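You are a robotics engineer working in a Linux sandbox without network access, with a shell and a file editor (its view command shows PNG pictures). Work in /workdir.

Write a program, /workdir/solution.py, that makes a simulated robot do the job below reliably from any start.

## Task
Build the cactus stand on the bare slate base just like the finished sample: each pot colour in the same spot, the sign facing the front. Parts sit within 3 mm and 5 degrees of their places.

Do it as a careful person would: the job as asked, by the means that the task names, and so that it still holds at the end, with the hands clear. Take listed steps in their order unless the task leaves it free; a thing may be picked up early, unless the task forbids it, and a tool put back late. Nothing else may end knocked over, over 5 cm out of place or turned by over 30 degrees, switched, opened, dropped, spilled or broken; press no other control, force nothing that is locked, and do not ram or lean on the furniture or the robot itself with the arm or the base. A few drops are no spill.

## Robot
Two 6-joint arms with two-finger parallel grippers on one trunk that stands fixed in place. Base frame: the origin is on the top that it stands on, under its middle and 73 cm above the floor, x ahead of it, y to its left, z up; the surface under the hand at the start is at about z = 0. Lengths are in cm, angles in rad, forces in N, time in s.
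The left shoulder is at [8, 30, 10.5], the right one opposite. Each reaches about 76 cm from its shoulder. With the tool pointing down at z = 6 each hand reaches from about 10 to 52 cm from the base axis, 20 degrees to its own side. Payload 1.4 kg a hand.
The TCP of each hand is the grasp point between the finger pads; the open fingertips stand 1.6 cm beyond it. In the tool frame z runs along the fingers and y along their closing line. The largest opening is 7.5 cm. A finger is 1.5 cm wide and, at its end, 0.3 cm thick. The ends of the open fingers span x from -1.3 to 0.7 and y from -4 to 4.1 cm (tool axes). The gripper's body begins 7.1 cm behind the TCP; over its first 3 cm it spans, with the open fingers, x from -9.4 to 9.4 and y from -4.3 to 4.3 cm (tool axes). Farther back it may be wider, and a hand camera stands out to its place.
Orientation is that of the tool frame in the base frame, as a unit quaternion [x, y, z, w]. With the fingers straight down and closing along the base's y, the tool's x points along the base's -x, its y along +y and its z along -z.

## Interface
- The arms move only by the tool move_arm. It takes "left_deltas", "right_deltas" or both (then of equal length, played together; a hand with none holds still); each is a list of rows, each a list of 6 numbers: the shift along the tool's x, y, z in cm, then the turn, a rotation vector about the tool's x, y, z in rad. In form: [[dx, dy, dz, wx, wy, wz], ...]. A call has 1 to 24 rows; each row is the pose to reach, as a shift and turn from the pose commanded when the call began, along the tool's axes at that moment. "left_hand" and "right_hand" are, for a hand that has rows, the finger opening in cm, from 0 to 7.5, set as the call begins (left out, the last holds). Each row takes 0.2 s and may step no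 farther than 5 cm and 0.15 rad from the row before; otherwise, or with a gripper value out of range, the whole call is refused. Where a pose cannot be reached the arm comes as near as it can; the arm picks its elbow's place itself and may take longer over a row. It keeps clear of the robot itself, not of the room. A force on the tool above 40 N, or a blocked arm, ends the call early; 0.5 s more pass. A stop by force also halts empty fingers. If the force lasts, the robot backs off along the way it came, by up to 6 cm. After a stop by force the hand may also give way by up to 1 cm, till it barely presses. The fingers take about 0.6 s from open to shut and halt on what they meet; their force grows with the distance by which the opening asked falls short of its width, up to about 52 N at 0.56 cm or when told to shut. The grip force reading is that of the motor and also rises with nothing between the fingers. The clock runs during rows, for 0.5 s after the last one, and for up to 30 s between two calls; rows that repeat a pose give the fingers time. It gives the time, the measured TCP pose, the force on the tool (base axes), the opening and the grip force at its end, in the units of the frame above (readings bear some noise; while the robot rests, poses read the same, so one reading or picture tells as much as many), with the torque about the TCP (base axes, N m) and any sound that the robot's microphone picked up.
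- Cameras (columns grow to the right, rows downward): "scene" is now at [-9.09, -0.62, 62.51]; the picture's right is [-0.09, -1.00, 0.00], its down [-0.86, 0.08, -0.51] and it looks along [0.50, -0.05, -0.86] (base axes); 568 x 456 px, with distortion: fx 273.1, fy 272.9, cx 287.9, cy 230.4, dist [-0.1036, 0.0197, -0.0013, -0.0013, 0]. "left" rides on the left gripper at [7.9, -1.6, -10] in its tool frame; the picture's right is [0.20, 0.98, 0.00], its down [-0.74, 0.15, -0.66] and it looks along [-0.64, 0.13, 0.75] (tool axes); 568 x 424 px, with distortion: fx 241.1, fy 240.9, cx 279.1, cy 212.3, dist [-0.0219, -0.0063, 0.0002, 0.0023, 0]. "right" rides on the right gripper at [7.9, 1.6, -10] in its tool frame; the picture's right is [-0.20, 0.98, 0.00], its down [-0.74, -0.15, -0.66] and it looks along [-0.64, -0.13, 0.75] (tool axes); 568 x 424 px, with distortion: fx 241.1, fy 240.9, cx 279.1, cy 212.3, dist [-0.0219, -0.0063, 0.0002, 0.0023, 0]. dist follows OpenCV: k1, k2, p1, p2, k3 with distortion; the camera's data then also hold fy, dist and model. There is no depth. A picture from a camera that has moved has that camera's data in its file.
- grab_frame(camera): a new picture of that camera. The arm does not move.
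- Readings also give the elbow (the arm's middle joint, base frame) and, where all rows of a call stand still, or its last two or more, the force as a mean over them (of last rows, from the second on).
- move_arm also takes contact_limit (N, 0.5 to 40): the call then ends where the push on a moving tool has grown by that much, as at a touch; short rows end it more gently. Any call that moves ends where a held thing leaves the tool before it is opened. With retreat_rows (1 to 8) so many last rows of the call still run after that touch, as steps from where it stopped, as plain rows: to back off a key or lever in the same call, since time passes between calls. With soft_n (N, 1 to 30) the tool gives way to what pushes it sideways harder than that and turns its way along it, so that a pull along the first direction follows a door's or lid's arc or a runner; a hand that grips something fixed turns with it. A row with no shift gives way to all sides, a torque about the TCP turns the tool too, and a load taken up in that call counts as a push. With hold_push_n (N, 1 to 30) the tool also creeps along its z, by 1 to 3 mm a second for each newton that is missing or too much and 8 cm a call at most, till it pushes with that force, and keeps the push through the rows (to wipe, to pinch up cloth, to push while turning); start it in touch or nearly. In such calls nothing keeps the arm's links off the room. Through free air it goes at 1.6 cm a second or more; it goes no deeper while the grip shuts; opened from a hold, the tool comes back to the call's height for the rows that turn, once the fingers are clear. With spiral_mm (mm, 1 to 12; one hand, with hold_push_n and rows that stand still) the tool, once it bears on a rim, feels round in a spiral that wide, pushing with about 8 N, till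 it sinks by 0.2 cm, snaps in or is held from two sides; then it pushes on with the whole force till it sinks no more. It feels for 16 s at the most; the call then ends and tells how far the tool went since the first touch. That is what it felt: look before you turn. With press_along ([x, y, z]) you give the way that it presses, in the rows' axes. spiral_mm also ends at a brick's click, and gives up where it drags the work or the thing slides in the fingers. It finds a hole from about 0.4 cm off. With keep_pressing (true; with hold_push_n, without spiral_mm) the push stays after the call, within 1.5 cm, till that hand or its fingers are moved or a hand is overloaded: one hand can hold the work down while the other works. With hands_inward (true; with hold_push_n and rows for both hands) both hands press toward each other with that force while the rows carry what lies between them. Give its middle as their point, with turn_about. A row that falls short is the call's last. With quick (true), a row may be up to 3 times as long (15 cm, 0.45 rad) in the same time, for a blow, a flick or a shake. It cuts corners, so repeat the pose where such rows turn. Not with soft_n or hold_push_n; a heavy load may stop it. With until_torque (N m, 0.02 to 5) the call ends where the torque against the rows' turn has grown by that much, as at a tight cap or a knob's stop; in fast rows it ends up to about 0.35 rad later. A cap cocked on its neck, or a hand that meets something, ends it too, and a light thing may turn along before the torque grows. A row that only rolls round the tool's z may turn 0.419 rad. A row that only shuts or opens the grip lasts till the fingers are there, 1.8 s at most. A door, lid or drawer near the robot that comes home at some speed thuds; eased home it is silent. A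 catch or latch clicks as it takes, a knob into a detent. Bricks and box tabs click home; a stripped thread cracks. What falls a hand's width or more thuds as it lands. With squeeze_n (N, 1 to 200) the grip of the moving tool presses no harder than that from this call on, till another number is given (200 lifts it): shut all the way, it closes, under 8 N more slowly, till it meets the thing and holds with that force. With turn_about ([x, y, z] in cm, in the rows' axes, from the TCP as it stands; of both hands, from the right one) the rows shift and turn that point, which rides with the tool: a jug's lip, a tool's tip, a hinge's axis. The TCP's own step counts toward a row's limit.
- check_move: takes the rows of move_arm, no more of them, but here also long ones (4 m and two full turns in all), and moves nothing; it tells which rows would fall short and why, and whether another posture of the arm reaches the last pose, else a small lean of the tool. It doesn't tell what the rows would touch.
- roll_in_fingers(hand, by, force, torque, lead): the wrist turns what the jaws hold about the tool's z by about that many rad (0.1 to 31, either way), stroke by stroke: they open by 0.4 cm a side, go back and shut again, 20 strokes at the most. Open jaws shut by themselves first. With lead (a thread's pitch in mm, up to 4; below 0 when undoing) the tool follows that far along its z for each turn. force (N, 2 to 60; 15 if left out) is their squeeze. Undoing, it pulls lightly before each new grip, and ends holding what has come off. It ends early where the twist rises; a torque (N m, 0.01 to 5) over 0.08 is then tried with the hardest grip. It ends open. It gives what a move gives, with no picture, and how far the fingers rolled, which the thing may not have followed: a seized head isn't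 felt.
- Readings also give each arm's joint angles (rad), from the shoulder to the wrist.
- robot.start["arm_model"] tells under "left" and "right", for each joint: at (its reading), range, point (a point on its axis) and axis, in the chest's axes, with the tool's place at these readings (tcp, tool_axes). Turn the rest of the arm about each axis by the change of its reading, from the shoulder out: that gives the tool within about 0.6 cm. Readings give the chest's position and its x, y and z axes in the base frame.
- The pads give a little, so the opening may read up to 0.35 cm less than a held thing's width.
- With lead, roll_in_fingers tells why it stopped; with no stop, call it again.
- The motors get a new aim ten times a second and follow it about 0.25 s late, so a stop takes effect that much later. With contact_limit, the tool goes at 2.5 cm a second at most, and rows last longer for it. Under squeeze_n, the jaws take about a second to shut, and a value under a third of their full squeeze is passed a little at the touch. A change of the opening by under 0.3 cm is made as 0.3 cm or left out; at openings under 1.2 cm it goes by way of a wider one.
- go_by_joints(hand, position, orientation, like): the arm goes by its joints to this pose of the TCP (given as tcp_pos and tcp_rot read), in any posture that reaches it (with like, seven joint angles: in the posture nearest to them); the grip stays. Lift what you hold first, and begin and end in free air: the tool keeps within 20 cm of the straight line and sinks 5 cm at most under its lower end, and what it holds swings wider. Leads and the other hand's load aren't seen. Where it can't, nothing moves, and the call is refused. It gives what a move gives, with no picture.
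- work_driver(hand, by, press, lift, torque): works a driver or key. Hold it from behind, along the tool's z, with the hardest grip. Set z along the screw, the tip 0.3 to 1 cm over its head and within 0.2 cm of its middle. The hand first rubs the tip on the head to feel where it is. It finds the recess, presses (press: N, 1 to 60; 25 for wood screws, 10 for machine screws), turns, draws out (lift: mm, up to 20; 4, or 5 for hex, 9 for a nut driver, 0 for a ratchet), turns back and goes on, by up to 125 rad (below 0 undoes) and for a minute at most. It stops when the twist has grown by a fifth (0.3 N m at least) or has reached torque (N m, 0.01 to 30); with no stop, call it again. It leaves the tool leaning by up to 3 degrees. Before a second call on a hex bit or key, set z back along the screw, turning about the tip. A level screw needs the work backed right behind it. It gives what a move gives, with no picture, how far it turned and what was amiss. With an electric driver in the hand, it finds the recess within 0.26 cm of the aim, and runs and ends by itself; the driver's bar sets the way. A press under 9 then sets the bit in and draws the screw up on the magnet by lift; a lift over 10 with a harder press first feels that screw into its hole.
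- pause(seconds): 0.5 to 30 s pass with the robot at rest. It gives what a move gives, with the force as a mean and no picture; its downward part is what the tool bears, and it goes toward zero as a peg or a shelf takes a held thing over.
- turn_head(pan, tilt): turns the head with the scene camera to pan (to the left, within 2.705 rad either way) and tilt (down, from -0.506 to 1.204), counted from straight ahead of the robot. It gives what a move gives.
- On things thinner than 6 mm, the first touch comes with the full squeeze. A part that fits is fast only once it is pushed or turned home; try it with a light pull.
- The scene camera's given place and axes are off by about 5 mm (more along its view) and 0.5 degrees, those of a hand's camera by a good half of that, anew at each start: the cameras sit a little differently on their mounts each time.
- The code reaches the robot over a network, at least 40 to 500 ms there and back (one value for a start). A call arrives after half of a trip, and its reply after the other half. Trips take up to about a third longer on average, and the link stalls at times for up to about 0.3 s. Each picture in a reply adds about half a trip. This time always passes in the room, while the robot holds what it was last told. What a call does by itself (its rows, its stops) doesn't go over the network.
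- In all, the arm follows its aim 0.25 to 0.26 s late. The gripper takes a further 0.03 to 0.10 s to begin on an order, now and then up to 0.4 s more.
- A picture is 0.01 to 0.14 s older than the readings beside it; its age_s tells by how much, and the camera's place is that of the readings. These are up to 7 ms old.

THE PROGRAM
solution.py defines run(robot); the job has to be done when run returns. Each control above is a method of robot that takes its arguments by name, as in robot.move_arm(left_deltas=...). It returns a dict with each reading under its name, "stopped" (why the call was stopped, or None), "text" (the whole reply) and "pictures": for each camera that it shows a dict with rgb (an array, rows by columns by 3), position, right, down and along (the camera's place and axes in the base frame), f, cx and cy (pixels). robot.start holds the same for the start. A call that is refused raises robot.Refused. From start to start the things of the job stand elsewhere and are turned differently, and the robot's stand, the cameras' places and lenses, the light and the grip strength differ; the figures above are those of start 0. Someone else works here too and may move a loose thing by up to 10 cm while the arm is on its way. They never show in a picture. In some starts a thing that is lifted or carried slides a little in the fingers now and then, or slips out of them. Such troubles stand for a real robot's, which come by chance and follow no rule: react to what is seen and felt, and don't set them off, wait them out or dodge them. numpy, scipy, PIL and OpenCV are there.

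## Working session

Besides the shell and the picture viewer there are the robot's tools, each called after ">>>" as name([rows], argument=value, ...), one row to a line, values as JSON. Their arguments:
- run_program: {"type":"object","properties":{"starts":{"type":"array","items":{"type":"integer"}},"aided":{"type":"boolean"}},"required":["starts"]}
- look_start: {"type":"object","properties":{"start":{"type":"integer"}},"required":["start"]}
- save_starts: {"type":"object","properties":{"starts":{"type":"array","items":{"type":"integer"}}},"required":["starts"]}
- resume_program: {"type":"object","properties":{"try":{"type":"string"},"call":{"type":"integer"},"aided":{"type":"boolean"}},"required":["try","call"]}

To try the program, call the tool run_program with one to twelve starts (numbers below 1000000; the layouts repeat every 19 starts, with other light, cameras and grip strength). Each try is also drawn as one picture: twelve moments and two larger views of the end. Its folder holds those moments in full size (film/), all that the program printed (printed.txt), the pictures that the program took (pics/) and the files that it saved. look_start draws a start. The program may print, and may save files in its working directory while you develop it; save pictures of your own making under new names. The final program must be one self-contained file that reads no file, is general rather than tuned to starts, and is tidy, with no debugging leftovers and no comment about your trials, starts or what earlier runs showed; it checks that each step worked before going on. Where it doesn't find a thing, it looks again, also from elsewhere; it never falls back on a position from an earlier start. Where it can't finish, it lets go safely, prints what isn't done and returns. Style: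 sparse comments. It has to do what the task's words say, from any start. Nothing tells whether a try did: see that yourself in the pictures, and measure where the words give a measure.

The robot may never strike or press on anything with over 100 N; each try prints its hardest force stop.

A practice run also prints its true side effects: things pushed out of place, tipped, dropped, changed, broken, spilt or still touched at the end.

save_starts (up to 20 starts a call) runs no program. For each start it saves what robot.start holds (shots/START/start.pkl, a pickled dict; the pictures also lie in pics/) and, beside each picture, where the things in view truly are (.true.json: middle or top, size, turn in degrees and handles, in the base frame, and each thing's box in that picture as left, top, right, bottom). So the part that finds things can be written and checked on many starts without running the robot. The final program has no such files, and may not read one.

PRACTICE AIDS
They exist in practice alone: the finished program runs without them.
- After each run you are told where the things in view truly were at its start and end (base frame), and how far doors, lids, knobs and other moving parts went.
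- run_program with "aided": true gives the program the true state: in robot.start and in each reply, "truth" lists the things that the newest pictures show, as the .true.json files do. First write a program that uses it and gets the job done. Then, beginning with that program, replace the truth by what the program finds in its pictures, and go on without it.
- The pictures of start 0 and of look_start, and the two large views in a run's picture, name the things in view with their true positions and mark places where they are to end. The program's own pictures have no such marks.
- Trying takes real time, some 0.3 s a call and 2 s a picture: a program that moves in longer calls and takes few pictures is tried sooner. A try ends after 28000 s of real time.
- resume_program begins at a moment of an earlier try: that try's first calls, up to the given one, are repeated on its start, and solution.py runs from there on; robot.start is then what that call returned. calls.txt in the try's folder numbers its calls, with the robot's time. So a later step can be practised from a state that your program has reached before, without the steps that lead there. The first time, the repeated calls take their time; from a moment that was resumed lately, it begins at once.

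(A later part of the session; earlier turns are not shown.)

```bash
cd /workdir; ls runs/003_start0 runs/003_start0/pics; head -60 runs/003_start0/printed.txt | cut -c1-400; cat runs/003_start0/calls.txt | head -30 | cut -c1-200
```

```text
runs/003_start0:
calls.txt
film
film.png
log.pkl
pics
printed.txt
solution.py

runs/003_start0/pics:
000_left.json
000_left.png
000_right.json
000_right.png
000_scene.json
000_scene.png
002_right.json
002_right.png
009_right.json
009_right.png
011_right.json
011_right.png
015_right.json
015_right.png
018_left.json
018_left.png
022_left.json
022_left.png
025_left.json
025_left.png
['Refused', 'start']
right [38, -28, 16] [37.78, -28.08, 16.56] [-0.004, 0.996, 0.006, 0.084] [0.052, 0.204, 0.0, 1.422, 1.347, 1.569, 0.045] 0.9
t: 0.9
left_tcp_pos: [39.76, 29.4, 11.77]
left_tcp_rot: [-0.001, 1.0, -0.005, -0.006]
left_contact_force: [-0.4, -1.2, -0.3]
left_wrist_torque: [-0.01, -0.03, 0.02]
left_gripper_width: 7.5
left_gripper_force: 0.0
left_joint angles: [0.01, 0.44, 0.0, 1.318, 1.396, 1.56, 0.012]
left_elbow: [19.2, 29.9, 34.41]
right_tcp_pos: [37.78, -28.08, 16.56]
right_tcp_rot: [-0.004, 0.996, 0.006, 0.084]
right_contact_force: [3.4, -0.8, 4.0]
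right_wrist_torque: [0.06, 0.07, 0.05]
right_gripper_width: 7.5
right_gripper_force: 0.0
right_joint angles: [0.052, 0.204, 0.0, 1.422, 1.347, 1.569, 0.045]
right_elbow: [13.29, -29.61, 36.39]
chest position: [-0.01, 0.02, 10.49]
chest axes: [[1.0, 0.0, 0.0], [0.0, 1.0, 0.0], [0.0, 0.0, 1.0]]
head pan, tilt: [-0.089, 1.04]
dict_keys(['stopped', 'text', 't', 'left_tcp_pos', 'left_tcp_rot', 'left_contact_force', 'left_wrist_torque', 'left_gripper_width', 'left_gripper_force', 'left_joint angles', 'left_elbow', 'right_tcp_pos', 'right_tcp_rot', 'right_contact_force', 'right_wrist_torque', 'right_gripper_width', 'right_gripper_force', 'right_joint angles', 'right_elbow', 'chest position', 'chest axes', 'head pan, tilt',
taken
dict_keys(['stopped', 'text', 'taken', 'truth', 'pictures'])
t: 1.9
left_tcp_pos: [39.76, 29.4, 11.77]
left_tcp_rot: [-0.001, 1.0, -0.005, -0.006]
left_contact_force: [-0.7, -0.4, 0.2]
left_wrist_torque: [0.0, 0.01, 0.02]
left_gripper_width: 7.5
left_gripper_force: 0.1
left_joint angles: [0.01, 0.44, 0.0, 1.318, 1.396, 1.56, 0.012]
left_elbow: [19.2, 29.9, 34.41]
right_tcp_pos: [37.81, -28.05, 16.59]
right_tcp_rot: [-0.001, 0.996, 0.005, 0.085]
right_contact_force: [-2.3, -1.0, -3.4]
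right_wrist_torque: [0.07, -0.1, 0.08]
right_gripper_width: 7.5
right_gripper_force: 0.0
right_joint angles: [0.054, 0.204, 0.0, 1.421, 1.347, 1.569, 0.051]
right_elbow: [13.39, -29.59, 36.39]
right joints allow a turn about the tool's z of: [2.094, -2.094]
chest position: [-0.01, 0.02, 10.49]
chest axes: [[1.0, 0.0, 0.0], [0.0, 1.0, 0.0], [0.0, 0.0, 1.0]]
head pan, tilt: [-0.089, 1.04]
dict_keys(['stopped', 'text', 't', 'left_tcp_pos', 'left_tcp_rot', 'left_contact_force', 'left_wrist_torque', 'left_gripper_width', 'left_gripper_force', 'left_joint angles', 'left_elbow', 'right_tcp_pos', 'right_tcp_rot', 'right_contact_force', 'right_wrist_torque', 'right_gripper_width', 'right_gripper_force', 'right_joint angles', 'right_elbow', "right joints allow a turn about the tool's z of"
refused [40, -28, 20] it found no way there; nothing moved
refused [43, -27, 22] it found no way there; nothing moved
refused [48, -27, 22] it found no way there; nothing moved
refused [42, -14, 22] it found no way there; nothing moved
right [38, -7, 8] [37.32, -6.78, 7.54] [-0.03, 1.0, -0.002, -0.007] [0.579, 0.642, 0.0, 1.173, 1.339, 1.567, 0.52] 3.5
right [28, -10, 8] [27.76, -10.35, 8.06] [-0.005, 1.0, -0.008, -0.015] [0.642, 0.253, 0.0, 1.723, 1.199, 1.566, 0.632] 4.8
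refused [30, -10, 10] it found no way there; nothing moved
right [30, -30, 15] [30.28, -29.83, 14.48] [0.02, 1.0, -0.003, 0.001] [0.003, 0.058, 0.0, 1.688, 1.395, 1.576, 0.044] 6.3
refused [40, 20, 20] it found no way there; nothing moved
left [43, 19, 14] [42.57, 18.49, 14.21] [0.619, 0.785, 0.0, 0.014] [0.394, 0.534, 0.0, 1.073, 1.508, 1.564, -0.941] 7.7
refused [43, 19, 20] it found no way there; nothing moved
refused [44, 7, 20] it found no way there; nothing moved
left [34, 7, 6] [33.67, 7.46, 5.22] [0.035, 0.999, 0.01, -0.02] [0.616, 0.538, 0.0, 1.438, 1.21, 1.566, 0.546] 9.4
1 0.9 s go_by_joints
2 1.1 s grab_frame
3 1.9 s move_arm
4 3.5 s go_by_joints
5 3.5 s grab_frame
6 4.8 s go_by_joints
7 4.9 s grab_frame
8 6.3 s go_by_joints
9 6.3 s grab_frame
10 7.7 s go_by_joints
11 7.8 s grab_frame
12 9.4 s go_by_joints
13 9.5 s grab_frame
14 10.4 s go_by_joints
15 10.5 s grab_frame
```

View /workdir/runs/003_start0/film.png

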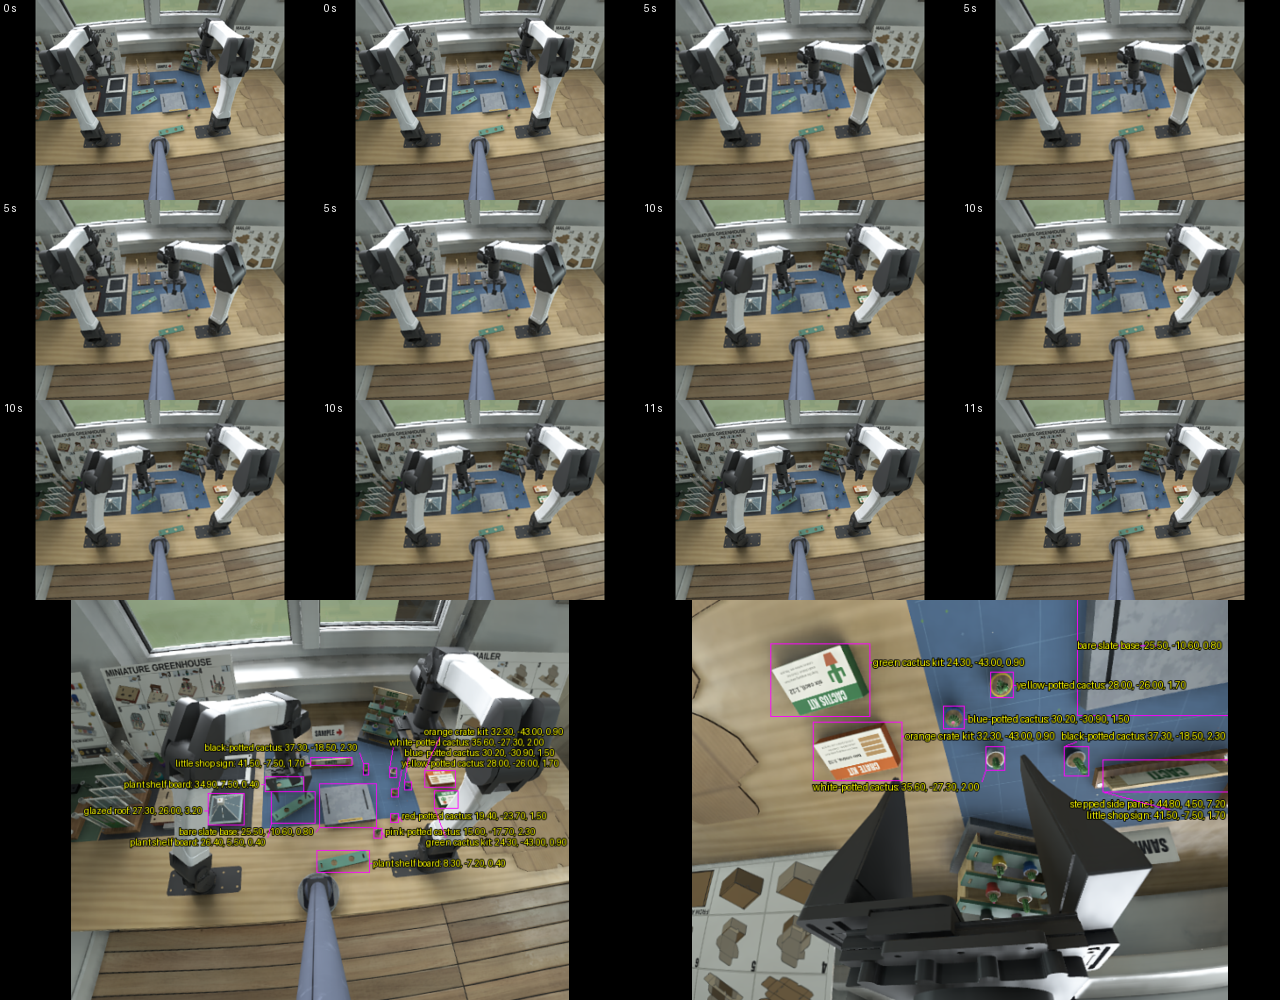

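```bash
cd /workdir; cat > mont.py <<'EOF'
import sys,cv2,numpy as np,glob,os
# usage: mont.py out cols scale files...   (hand pictures are turned upright)
out,cols,sc=sys.argv[1],int(sys.argv[2]),float(sys.argv[3])
ims=[]
for f in sys.argv[4:]:
    im=cv2.imread(f)
    if 'scene' not in f and 'film' not in f and not os.environ.get('NOROT'): im=im[::-1,::-1].copy()
    im=cv2.resize(im,None,fx=sc,fy=sc,interpolation=cv2.INTER_CUBIC if sc>1 else cv2.INTER_AREA)
    cv2.putText(im,os.path.basename(f)[:-4],(4,14),0,0.5,(0,255,255),1)
    ims.append(im)
H=max(i.shape[0] for i in ims);W=max(i.shape[1] for i in ims)
ims=[np.pad(i,((0,H-i.shape[0]),(0,W-i.shape[1]),(0,0))) for i in ims]
while len(ims)%cols: ims.append(ims[0]*0)
cv2.imwrite(out,np.vstack([np.hstack(ims[i:i+cols]) for i in range(0,len(ims),cols)]))
EOF
P=runs/003_start0/pics; python3 mont.py tmp/a.png 2 1.4 $P/002_right.png $P/009_right.png $P/011_right.png $P/018_left.png $P/022_left.png $P/025_left.png
```

```text
(no output)
```

View /workdir/tmp/a.png

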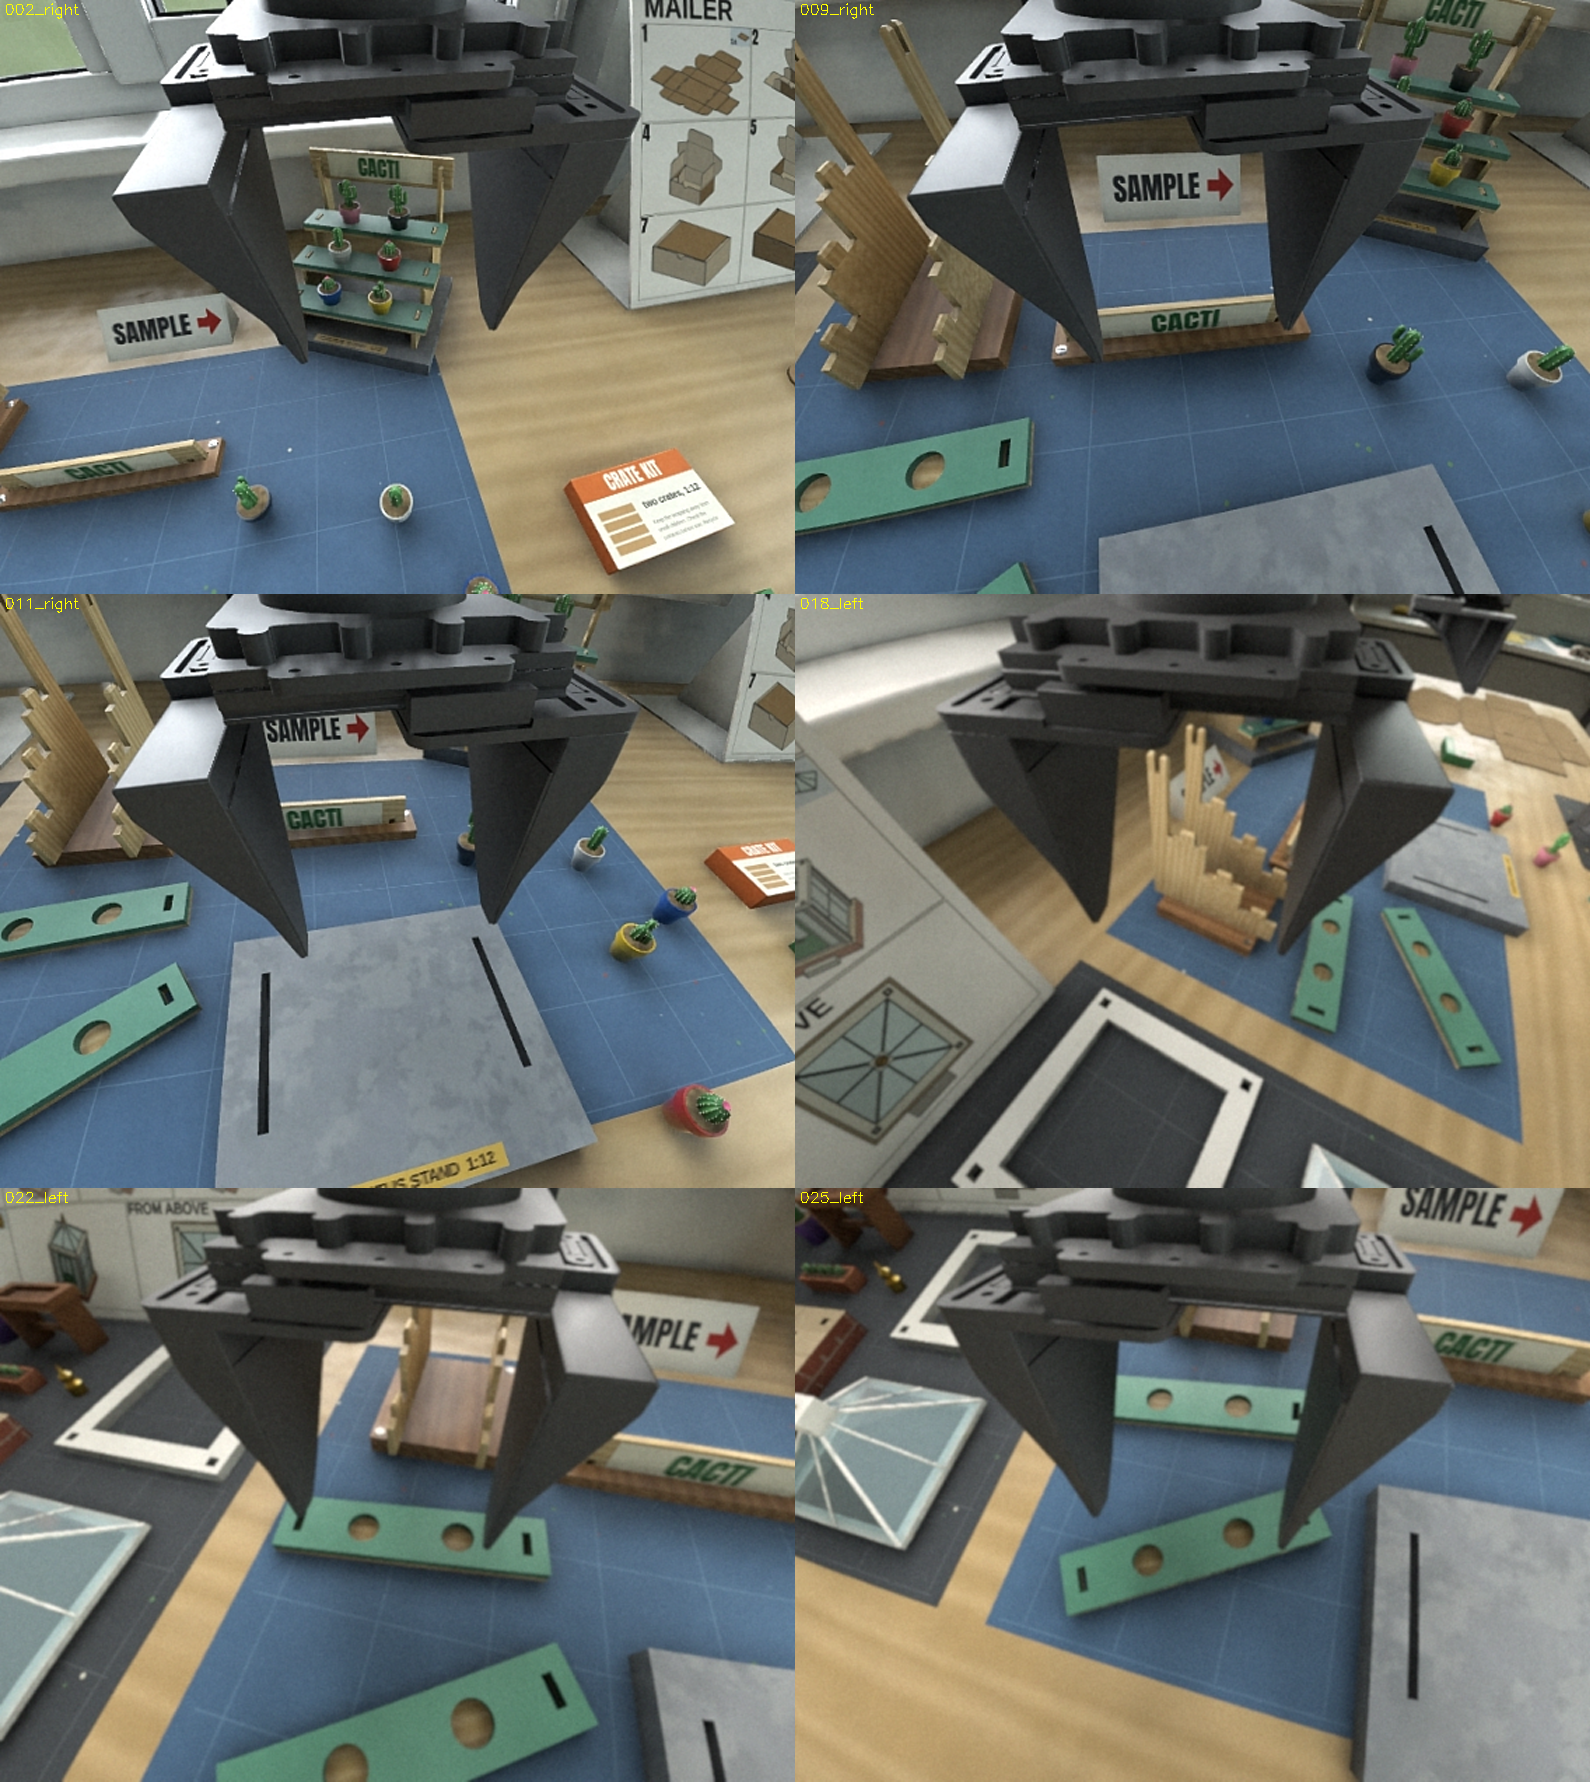

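```bash
cd /workdir; cat > kin.py <<'EOF'
import numpy as np, pickle
from scipy.spatial.transform import Rotation as Rot
class Kin:
    def __init__(s,start,hand):
        m=start['arm_model'][hand]; keep=[0,1,3,4,5,6]
        c=np.array(start['chest position'])
        s.q0=np.array(m['at'])[keep]; s.lim=np.array(m['range'])[keep]
        s.pt=np.array(m['point'])[keep]+c; a=np.array(m['axis'])[keep]; s.ax=a/np.linalg.norm(a,axis=1)[:,None]
        s.T0=np.eye(4); s.T0[:3,:3]=Rot.from_matrix(np.array(m['tool_axes']).T).as_matrix(); s.T0[:3,3]=np.array(m['tcp'])+c
    def fk(s,q,jac=False):
        T=np.eye(4); A=[];P=[]
        Rs=Rot.from_rotvec(s.ax*(np.asarray(q)-s.q0)[:,None]).as_matrix()
        for i in range(6):
            A.append(T[:3,:3]@s.ax[i]); P.append(T[:3,:3]@s.pt[i]+T[:3,3])
            E=np.eye(4); E[:3,:3]=Rs[i]; E[:3,3]=s.pt[i]-Rs[i]@s.pt[i]; T=T@E
        T=T@s.T0
        if not jac: return T
        A=np.array(A);P=np.array(P)
        return T,np.vstack([np.cross(A,T[:3,3]-P).T,A.T])
    def ik(s,T,q=None):
        q=s.q0.copy() if q is None else np.array(q,float)
        W=np.array([1,1,1,20,20,20.])
        for i in range(60):
            F,J=s.fk(q,True)
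            e=np.r_[T[:3,3]-F[:3,3],Rot.from_matrix(T[:3,:3]@F[:3,:3].T).as_rotvec()]*W
            if np.linalg.norm(e)<1e-3: break
            J=J*W[:,None]
            d=np.linalg.solve(J.T@J+np.eye(6)*0.5,J.T@e); q=q+d*min(1,0.4/np.abs(d).max())
        margin=min((q-s.lim[:,0]).min(),(s.lim[:,1]-q).min())
        return q,(margin if np.linalg.norm(e)<0.01 else -9)
def R_of(yaw=0,pitch=0,roll=0):
    R0=np.diag([-1.,1,-1])
    return Rot.from_euler('z',yaw,degrees=True).as_matrix()@Rot.from_euler('y',-pitch,degrees=True).as_matrix()@Rot.from_euler('x',roll,degrees=True).as_matrix()@R0
def TT(p,R):
    T=np.eye(4);T[:3,:3]=R;T[:3,3]=p;return T
EOF
python3 -c "
from kin import *
np.set_printoptions(precision=3,suppress=True,linewidth=200)
st=pickle.load(open('shots/0/start.pkl','rb'))
log=pickle.load(open('runs/003_start0/log.pkl','rb'))
K={h:Kin(st,h) for h in('left','right')}
for r,g in log:
    h=list(g['pictures'])[0]
    q=np.array(r[h+'_joint angles'])[[0,1,3,4,5,6]]
    T=K[h].fk(q); R=Rot.from_quat(r[h+'_tcp_rot']).as_matrix()
    p=g['pictures'][h]
    C=np.array([p['right'],p['down'],p['along']]).T
    print(h,T[:3,3]-r[h+'_tcp_pos'],np.degrees(Rot.from_matrix(T[:3,:3]@R.T).as_rotvec()), R.T@(p['position']-np.array(r[h+'_tcp_pos'])), (R.T@C).T.ravel())
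k=K['right']
print('min forward pitch for reach, right arm, yaw 0')
for x,y in [(10,-7),(15,-20),(25,-10),(30,-10),(35,-10),(30,0),(41,-7),(45,-24),(45,5),(45,10),(59,5),(10,10),(30,10)]:
    row=[]
    for z in (1,5,9,12,14,16,18,20,24):
        ok=[p for p in range(-40,61,2) if k.ik(TT([x,y,z],R_of(0,p)))[1]>0.03]
        row.append((ok[0],ok[-1]) if ok else None)
    print((x,y),row)
"
```

```text
right [-0.009 -0.022 -0.003] [-0.11   0.002 -0.065] [ 7.811  1.709 -9.879] [-0.204  0.979  0.001 -0.738 -0.153 -0.657 -0.643 -0.134  0.754]
right [ 0.009 -0.03   0.022] [ 0.045 -0.076 -0.063] [  7.618   1.785 -10.15 ] [-0.223  0.975 -0.006 -0.732 -0.171 -0.66  -0.644 -0.143  0.752]
right [-0.04  -0.042 -0.035] [-0.001 -0.011 -0.01 ] [ 7.803  1.756 -9.919] [-0.205  0.979 -0.008 -0.734 -0.159 -0.661 -0.648 -0.13   0.751]
right [ 0.024  0.026 -0.027] [ 0.05   0.077 -0.064] [  7.945   1.452 -10.136] [-0.189  0.982  0.001 -0.746 -0.143 -0.65  -0.638 -0.123  0.76 ]
left [-0.002  0.048  0.005] [0.049 0.007 0.019] [  7.878  -1.35  -10.121] [ 0.174  0.985  0.005 -0.746  0.136 -0.652 -0.642  0.11   0.759]
left [ 0.003  0.07  -0.024] [ 0.024 -0.011  0.007] [  7.731  -2.138 -10.085] [ 0.234  0.972  0.008 -0.727  0.181 -0.662 -0.645  0.149  0.749]
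left [-0.028  0.055 -0.022] [0.033 0.125 0.084] [  7.985  -1.745 -10.187] [ 0.208  0.978  0.001 -0.749  0.16  -0.643 -0.629  0.133  0.766]
min forward pitch for reach, right arm, yaw 0
(10, -7) [(-40, 52), (-40, 52), (-40, 52), (-40, 52), (-28, 44), (-12, 34), None, None, None]
(15, -20) [(-40, 56), (-40, 56), (-38, 54), (-20, 48), (-6, 44), (6, 38), None, None, None]
(25, -10) [(-40, 60), (-34, 60), (-24, 60), (-16, 60), (-8, 60), (-2, 60), (4, 60), (12, 60), (26, 60)]
(30, -10) [(-32, 60), (-26, 60), (-18, 60), (-10, 60), (-4, 60), (0, 60), (6, 60), (12, 60), (24, 60)]
(35, -10) [(-24, 60), (-18, 60), (-10, 60), (-4, 60), (0, 60), (4, 60), (10, 60), (14, 60), (24, 60)]
(30, 0) [(-24, 60), (-18, 60), (-8, 60), (-2, 60), (4, 60), (10, 60), (16, 60), (22, 60), (34, 60)]
(41, -7) [(-12, 60), (-6, 60), (0, 60), (6, 60), (10, 60), (12, 60), (16, 60), (20, 60), (30, 60)]
(45, -24) [(-12, 60), (-8, 60), (-2, 60), (2, 60), (6, 60), (10, 60), (12, 60), (16, 60), (24, 60)]
(45, 5) [(14, 60), (18, 60), (24, 60), (28, 60), (32, 60), (36, 60), (38, 60), (42, 60), (50, 60)]
(45, 10) [(26, 60), (30, 60), (36, 60), (40, 60), (44, 60), (46, 60), (50, 60), (54, 60), (60, 60)]
(59, 5) [(44, 60), (48, 60), (52, 60), (54, 60), (56, 60), (58, 60), None, None, None]
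(10, 10) [(-40, 60), (-40, 60), (-34, 56), (-14, 46), None, None, None, None, None]
(30, 10) [(-6, 60), (0, 60), (10, 60), (18, 60), (24, 60), (28, 60), (34, 60), (40, 60), (52, 60)]
```

```bash
cd /workdir; cat > xlib.py <<'EOF'
import numpy as np, pickle
from scipy.spatial.transform import Rotation as Rot
#KIN
def rv(R): return Rot.from_matrix(R).as_rotvec()
class Arm:
    def __init__(s,robot,h,log):
        s.robot,s.h,s.log=robot,h,log; s.kin=Kin(robot.start,h); s.r=robot.start; s.cmd=s.read(); 
        p=robot.start['pictures'][h]
        s.X=np.linalg.inv(s.read())@TT(p['position'],Rot.from_matrix(np.array([p['right'],p['down'],p['along']]).T).as_matrix())
    def read(s): return TT(s.r[s.h+'_tcp_pos'],Rot.from_quat(s.r[s.h+'_tcp_rot']).as_matrix())
    def q(s): return np.array(s.r[s.h+'_joint angles'])[[0,1,3,4,5,6]]
    def move(s,T,v=3,w=0.12,hold=1,**kw):
        a=s.cmd; d=T[:3,3]-a[:3,3]; r=rv(a[:3,:3].T@T[:3,:3])
        n=int(max(1,np.ceil(np.linalg.norm(d)/v),np.ceil(np.linalg.norm(r)/w)))
        P=[TT(a[:3,3]+d*i/n,a[:3,:3]@Rot.from_rotvec(r*i/n).as_matrix()) for i in range(1,n+1)]+[T]*hold
        for i in range(0,len(P),24):
            I=np.linalg.inv(s.cmd); rows=[np.r_[(I@p)[:3,3],rv((I@p)[:3,:3])].tolist() for p in P[i:i+24]]
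            s.r=s.robot.move_arm(**{s.h+'_deltas':rows},**kw); s.cmd=P[i:i+24][-1]
            if s.r['stopped']: print('STOP',s.r['stopped']); break
        return s.r
    def pic(s,tag=''):
        g=s.robot.grab_frame(camera=s.h); r={k:v for k,v in s.r.items() if k not in('text','truth')}
        s.log.append(dict(h=s.h,r=r,pic=g['pictures'][s.h],cmd=s.cmd.copy(),tag=tag,truth=g.get('truth')))
    def viewpose(s,tgt,dist,yaw,pitch,ang=20):
        R=R_of(yaw,pitch); C=R@s.X[:3,:3]
        d=C@np.array([0,-np.sin(np.radians(ang)),np.cos(np.radians(ang))])
        return TT(np.array(tgt)-d*dist-R@s.X[:3,3],R)
EOF
cat > mk.py <<'EOF'
import sys
k=open('kin.py').read(); l=open('xlib.py').read().replace('#KIN',k)
open('solution.py','w').write(l+'\n'+open(sys.argv[1]).read())
EOF
cat > e1.py <<'EOF'
def run(robot):
    log=[]; A=Arm(robot,'right',log); L=Arm(robot,'left',log)
    def view(A,tgt,dist,yaw,pitch,ang=20,tag=''):
        T=A.viewpose(tgt,dist,yaw,pitch,ang); q,m=A.kin.ik(T,A.q())
        print(tag,T[:3,3].round(1),round(m,2))
        if m<0.02: return
        A.move(T); A.pic(tag); print('   ',np.round(A.read()[:3,3]-T[:3,3],2),np.degrees(rv(A.read()[:3,:3]@T[:3,:3].T)).round(1))
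    L.move(TT([28,34,16],R_of(0,10)))
    S=[51,-23,6]
    view(A,S,24,0,40,22,'sample')
    view(A,S,22,-20,50,22,'sample')
    view(A,S,20,-12,25,-3,'sample')
    A.move(TT([38,-15,20],R_of(0,25)))
    view(A,S,22,-65,45,22,'sample')
    A.move(TT([38,-15,20],R_of(0,25)))
    B=[25.5,-10.6,1.6]
    view(A,B,20,0,5,22,'base')
    view(A,B,17,20,0,22,'base')
    view(A,B,17,-30,5,22,'base')
    view(A,B,17,60,20,22,'base')
    view(A,[26.4,5.5,.8],15,30,5,22,'board')
    view(A,[26.4,5.5,.8],14,60,25,22,'board')
    view(A,[26.4,5.5,.8],14,30,35,22,'board')
    A.move(TT([33,-10,14],R_of(30,25)))
    Pn=[44.8,4.5,7]
    view(A,Pn,22,45,45,18,'panel')
    view(A,Pn,21,70,50,20,'panel')
    view(A,Pn,20,70,25,0,'panel')
    view(A,Pn,20,90,45,18,'panel')
    view(A,Pn,20,20,55,18,'panel')
    Sg=[41.5,-7.5,2]
    view(A,Sg,14,10,30,20,'sign')
    view(A,Sg,15,10,5,20,'sign')
    view(A,Sg,15,-20,45,20,'sign')
    view(A,[37.3,-18.5,2],11,0,40,20,'pot')
    A.move(TT([33,-20,12],R_of(0,25)))
    view(A,[28,-26,2],11,0,45,20,'pot')
    view(A,[28,-26,2],12,0,10,20,'pot')
    pickle.dump(log,open('log.pkl','wb'))
EOF
python3 mk.py e1.py
```

```text
(no output)
```

>>> run_program(starts=[0], aided=true)

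```text
start 0: the program ran to its end; ended at 54 s after 47 calls; force stops 0; side effects: none; picture: runs/004_start0/film.png
truly, at the start (base frame, cm): bare slate base middle [25.5, -10.6, 0.8], turned -88.0 degrees; stepped side panel middle [44.8, 9.5, 7.2], turned -90.0 degrees; stepped side panel middle [44.8, 4.5, 7.2], turned -90.0 degrees; plant shelf board middle [8.3, -7.2, 0.4], turned 98.0 degrees; plant shelf board middle [26.4, 5.5, 0.4], turned -59.0 degrees; plant shelf board middle [34.9, 7.5, 0.4], turned -84.0 degrees; red-potted cactus middle [19.4, -23.7, 1.5], turned -116.0 degrees; pink-potted cactus middle [15.0, -17.7, 2.3], turned -87.0 degrees; yellow-potted cactus middle [28.0, -26.0, 1.7], turned -133.0 degrees; blue-potted cactus middle [30.2, -30.9, 1.5], turned -61.0 degrees; black-potted cactus middle [37.3, -18.5, 2.3], turned -165.0 degrees; white-potted cactus middle [35.6, -27.3, 2.0], turned -75.0 degrees; little shop sign middle [41.5, -7.5, 1.7], turned -90.0 degrees; white eaves frame middle [42.3, 25.5, 0.4], turned -90.0 degrees; gold finial middle [41.6, 35.5, 1.3], turned 90.0 degrees; glazed roof middle [27.3, 26.0, 3.2], turned -90.0 degrees
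truly, at the end (base frame, cm): bare slate base middle [25.5, -10.6, 0.8], turned -88.0 degrees; stepped side panel middle [44.8, 9.5, 7.2], turned -90.0 degrees; stepped side panel middle [44.8, 4.5, 7.2], turned -90.0 degrees; plant shelf board middle [8.3, -7.2, 0.4], turned 98.0 degrees; plant shelf board middle [26.4, 5.5, 0.4], turned -59.0 degrees; plant shelf board middle [34.9, 7.5, 0.4], turned -84.0 degrees; red-potted cactus middle [19.4, -23.7, 1.5], turned -116.0 degrees; pink-potted cactus middle [15.0, -17.7, 2.3], turned -87.0 degrees; yellow-potted cactus middle [28.0, -26.0, 1.7], turned -133.0 degrees; blue-potted cactus middle [31.8, -31.8, 1.0], turned -99.0 degrees; black-potted cactus middle [37.3, -18.5, 2.3], turned -165.0 degrees; white-potted cactus middle [35.6, -27.3, 2.0], turned -75.0 degrees; little shop sign middle [41.2, -7.5, 1.7], turned -90.0 degrees; glazed roof middle [27.3, 26.0, 3.2], turned -90.0 degrees; orange crate kit middle [32.3, -43.0, 0.9], turned -88.0 degrees; brick plinth middle [29.5, 42.0, 1.0], turned -90.0 degrees
sample [ 43.  -23.1  15.8] 0.88
    [-0.04 -0.15 -0.31] [-0.2  1.6  0.5]
sample [ 43.7 -20.6  13.6] 0.97
    [-0.17  0.    0.72] [0.4 0.  1. ]
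sample [ 44.3 -20.4   7.5] 0.78
    [-0.13  0.13  0.19] [ 0.1 -1.  -0.3]
sample [ 47.8 -16.7  14.2] -0.12
base [ 26.2 -11.   10.6] 0.35
    [ 0.27 -0.4  -0.34] [-1.2  0.3  0.2]
base [ 28.  -10.3   7.6] 0.38
    [-0.36 -0.58  0.01] [-0.8 -0.  -1. ]
base [ 26.9 -12.    7.8] 0.43
    [-0.25  0.17 -0.15] [-0.3  0.9  1.3]
base [ 26.1 -10.7   8.1] 0.72
    [ 0.12 -0.3  -0.16] [-1.1  0.8 -1.5]
board [29.1  6.3  5.2] 0.3
    [-0.01  0.01  0.08] [ 1.  -0.3  0.8]
board [27.9  6.6  5.1] 0.89
    [ 0.27 -0.36 -0.72] [-1.6  0.8 -1.2]
board [27.6  5.3  5.4] 1.06
    [-0.01 -0.19 -0.82] [-1.3  1.   1. ]
panel [39.4 -0.9 13.8] 1.1
    [-0.21 -0.67  0.18] [-0.3  0.7 -1.3]
panel [42.5 -2.2 13.5] 1.01
    [-0.06 -0.14  0.22] [ 0.  -0.6 -1. ]
panel [41.6 -1.4  9.5] 0.58
    [ 0.07 -0.07  0.36] [ 1.1 -0.4 -0.4]
panel [44.9 -1.3 13.1] 0.58
    [-0.17 -0.14  0.41] [-0.3 -1.  -0.9]
panel [38.5  2.1 12. ] 1.09
    [ 0.04  0.02 -0.27] [-0.5  0.5  1.3]
sign [42.6 -8.   6.1] 0.94
    [-0.18 -0.3   0.01] [-0.2 -1.1 -0.1]
sign [43.8 -7.7  6.2] 0.23
    [0.19 0.18 0.34] [ 0.2 -1.5 -0.2]
sign [40.4 -7.7  6.6] 0.85
    [-0.18 -0.05 -0.78] [-1.  2.  1.]
pot [ 40.2 -19.4   4.8] 0.79
    [-0.05 -0.34 -0.31] [-0.6  1.  -1.4]
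pot [ 30.7 -26.9   5. ] 0.35
    [-0.08 -0.05 -0.  ] [ 0.1  0.7 -0.6]
pot [ 31.4 -26.8   3.8] 0.73
    [ 0.01 -0.03 -0.24] [-0.4 -0.8 -0.2]
```

```bash
cd /workdir; P=runs/004_start0/pics; ls $P/*right.png | tr '\n' ' '; F=($(ls $P/*right.png)); python3 mont.py tmp/a.png 2 1.5 ${F[1]} ${F[2]} ${F[3]} ${F[12]} ${F[13]} ${F[14]}
```

```text
runs/004_start0/pics/000_right.png runs/004_start0/pics/003_right.png runs/004_start0/pics/006_right.png runs/004_start0/pics/008_right.png runs/004_start0/pics/013_right.png runs/004_start0/pics/015_right.png runs/004_start0/pics/018_right.png runs/004_start0/pics/020_right.png runs/004_start0/pics/023_right.png runs/004_start0/pics/025_right.png runs/004_start0/pics/027_right.png runs/004_start0/pics/031_right.png runs/004_start0/pics/033_right.png runs/004_start0/pics/036_right.png runs/004_start0/pics/038_right.png runs/004_start0/pics/041_right.png runs/004_start0/pics/043_right.png runs/004_start0/pics/045_right.png runs/004_start0/pics/048_right.png runs/004_start0/pics/050_right.png runs/004_start0/pics/054_right.png runs/004_start0/pics/056_right.png 
```

View /workdir/tmp/a.png

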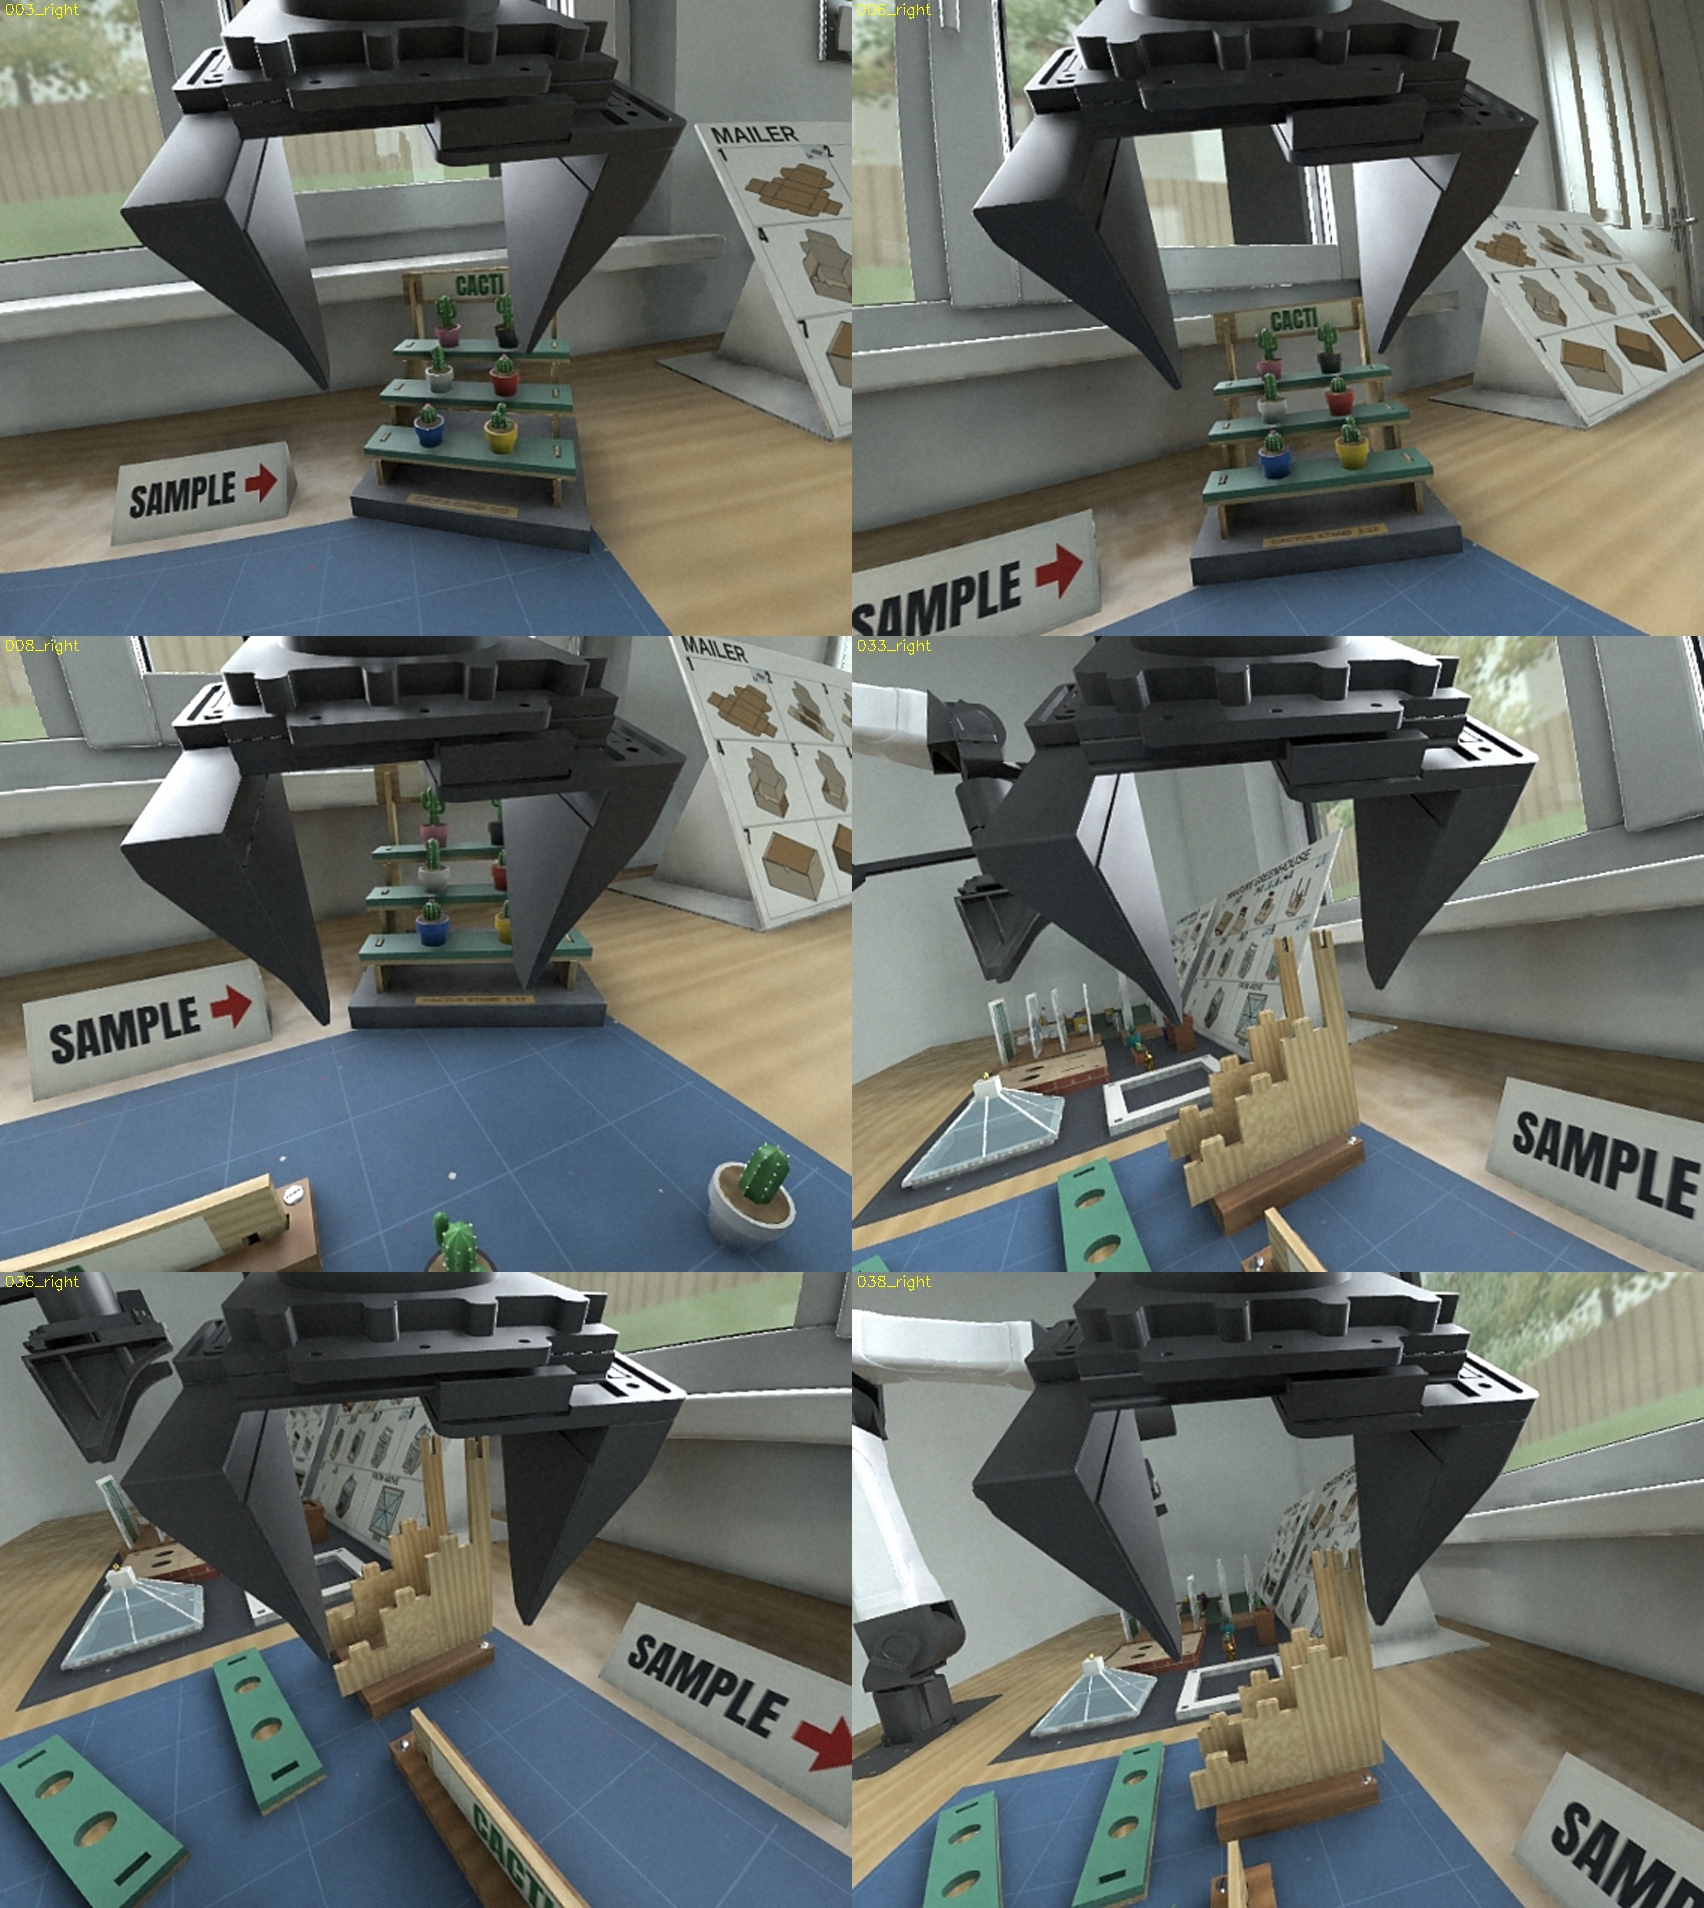

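```bash
cd /workdir; cat > crop.py <<'EOF'
import sys,cv2,numpy as np,os
# usage: crop.py out cols scale  file:x0,y0,x1,y1 ... (coords in the upright picture)
out,cols,sc=sys.argv[1],int(sys.argv[2]),float(sys.argv[3]); ims=[]
for a in sys.argv[4:]:
    f,b=a.split(':'); x0,y0,x1,y1=map(int,b.split(','))
    im=cv2.imread(f)
    if 'scene' not in f and not os.environ.get('NOROT'): im=im[::-1,::-1]
    im=cv2.resize(im[y0:y1,x0:x1],None,fx=sc,fy=sc,interpolation=cv2.INTER_CUBIC)
    cv2.putText(im,os.path.basename(f)[:-4],(4,14),0,0.5,(0,255,255),1); ims.append(im)
H=max(i.shape[0] for i in ims);W=max(i.shape[1] for i in ims)
ims=[np.pad(i,((0,H-i.shape[0]),(0,W-i.shape[1]),(0,0))) for i in ims]
while len(ims)%cols: ims.append(ims[0]*0)
cv2.imwrite(out,np.vstack([np.hstack(ims[i:i+cols]) for i in range(0,len(ims),cols)]))
EOF
P=runs/004_start0/pics; B=120,204,460,424; python3 crop.py tmp/a.png 2 2.4 $P/015_right.png:$B $P/025_right.png:$B $P/043_right.png:$B $P/048_right.png:$B $P/050_right.png:$B $P/056_right.png:$B
```

```text
(no output)
```

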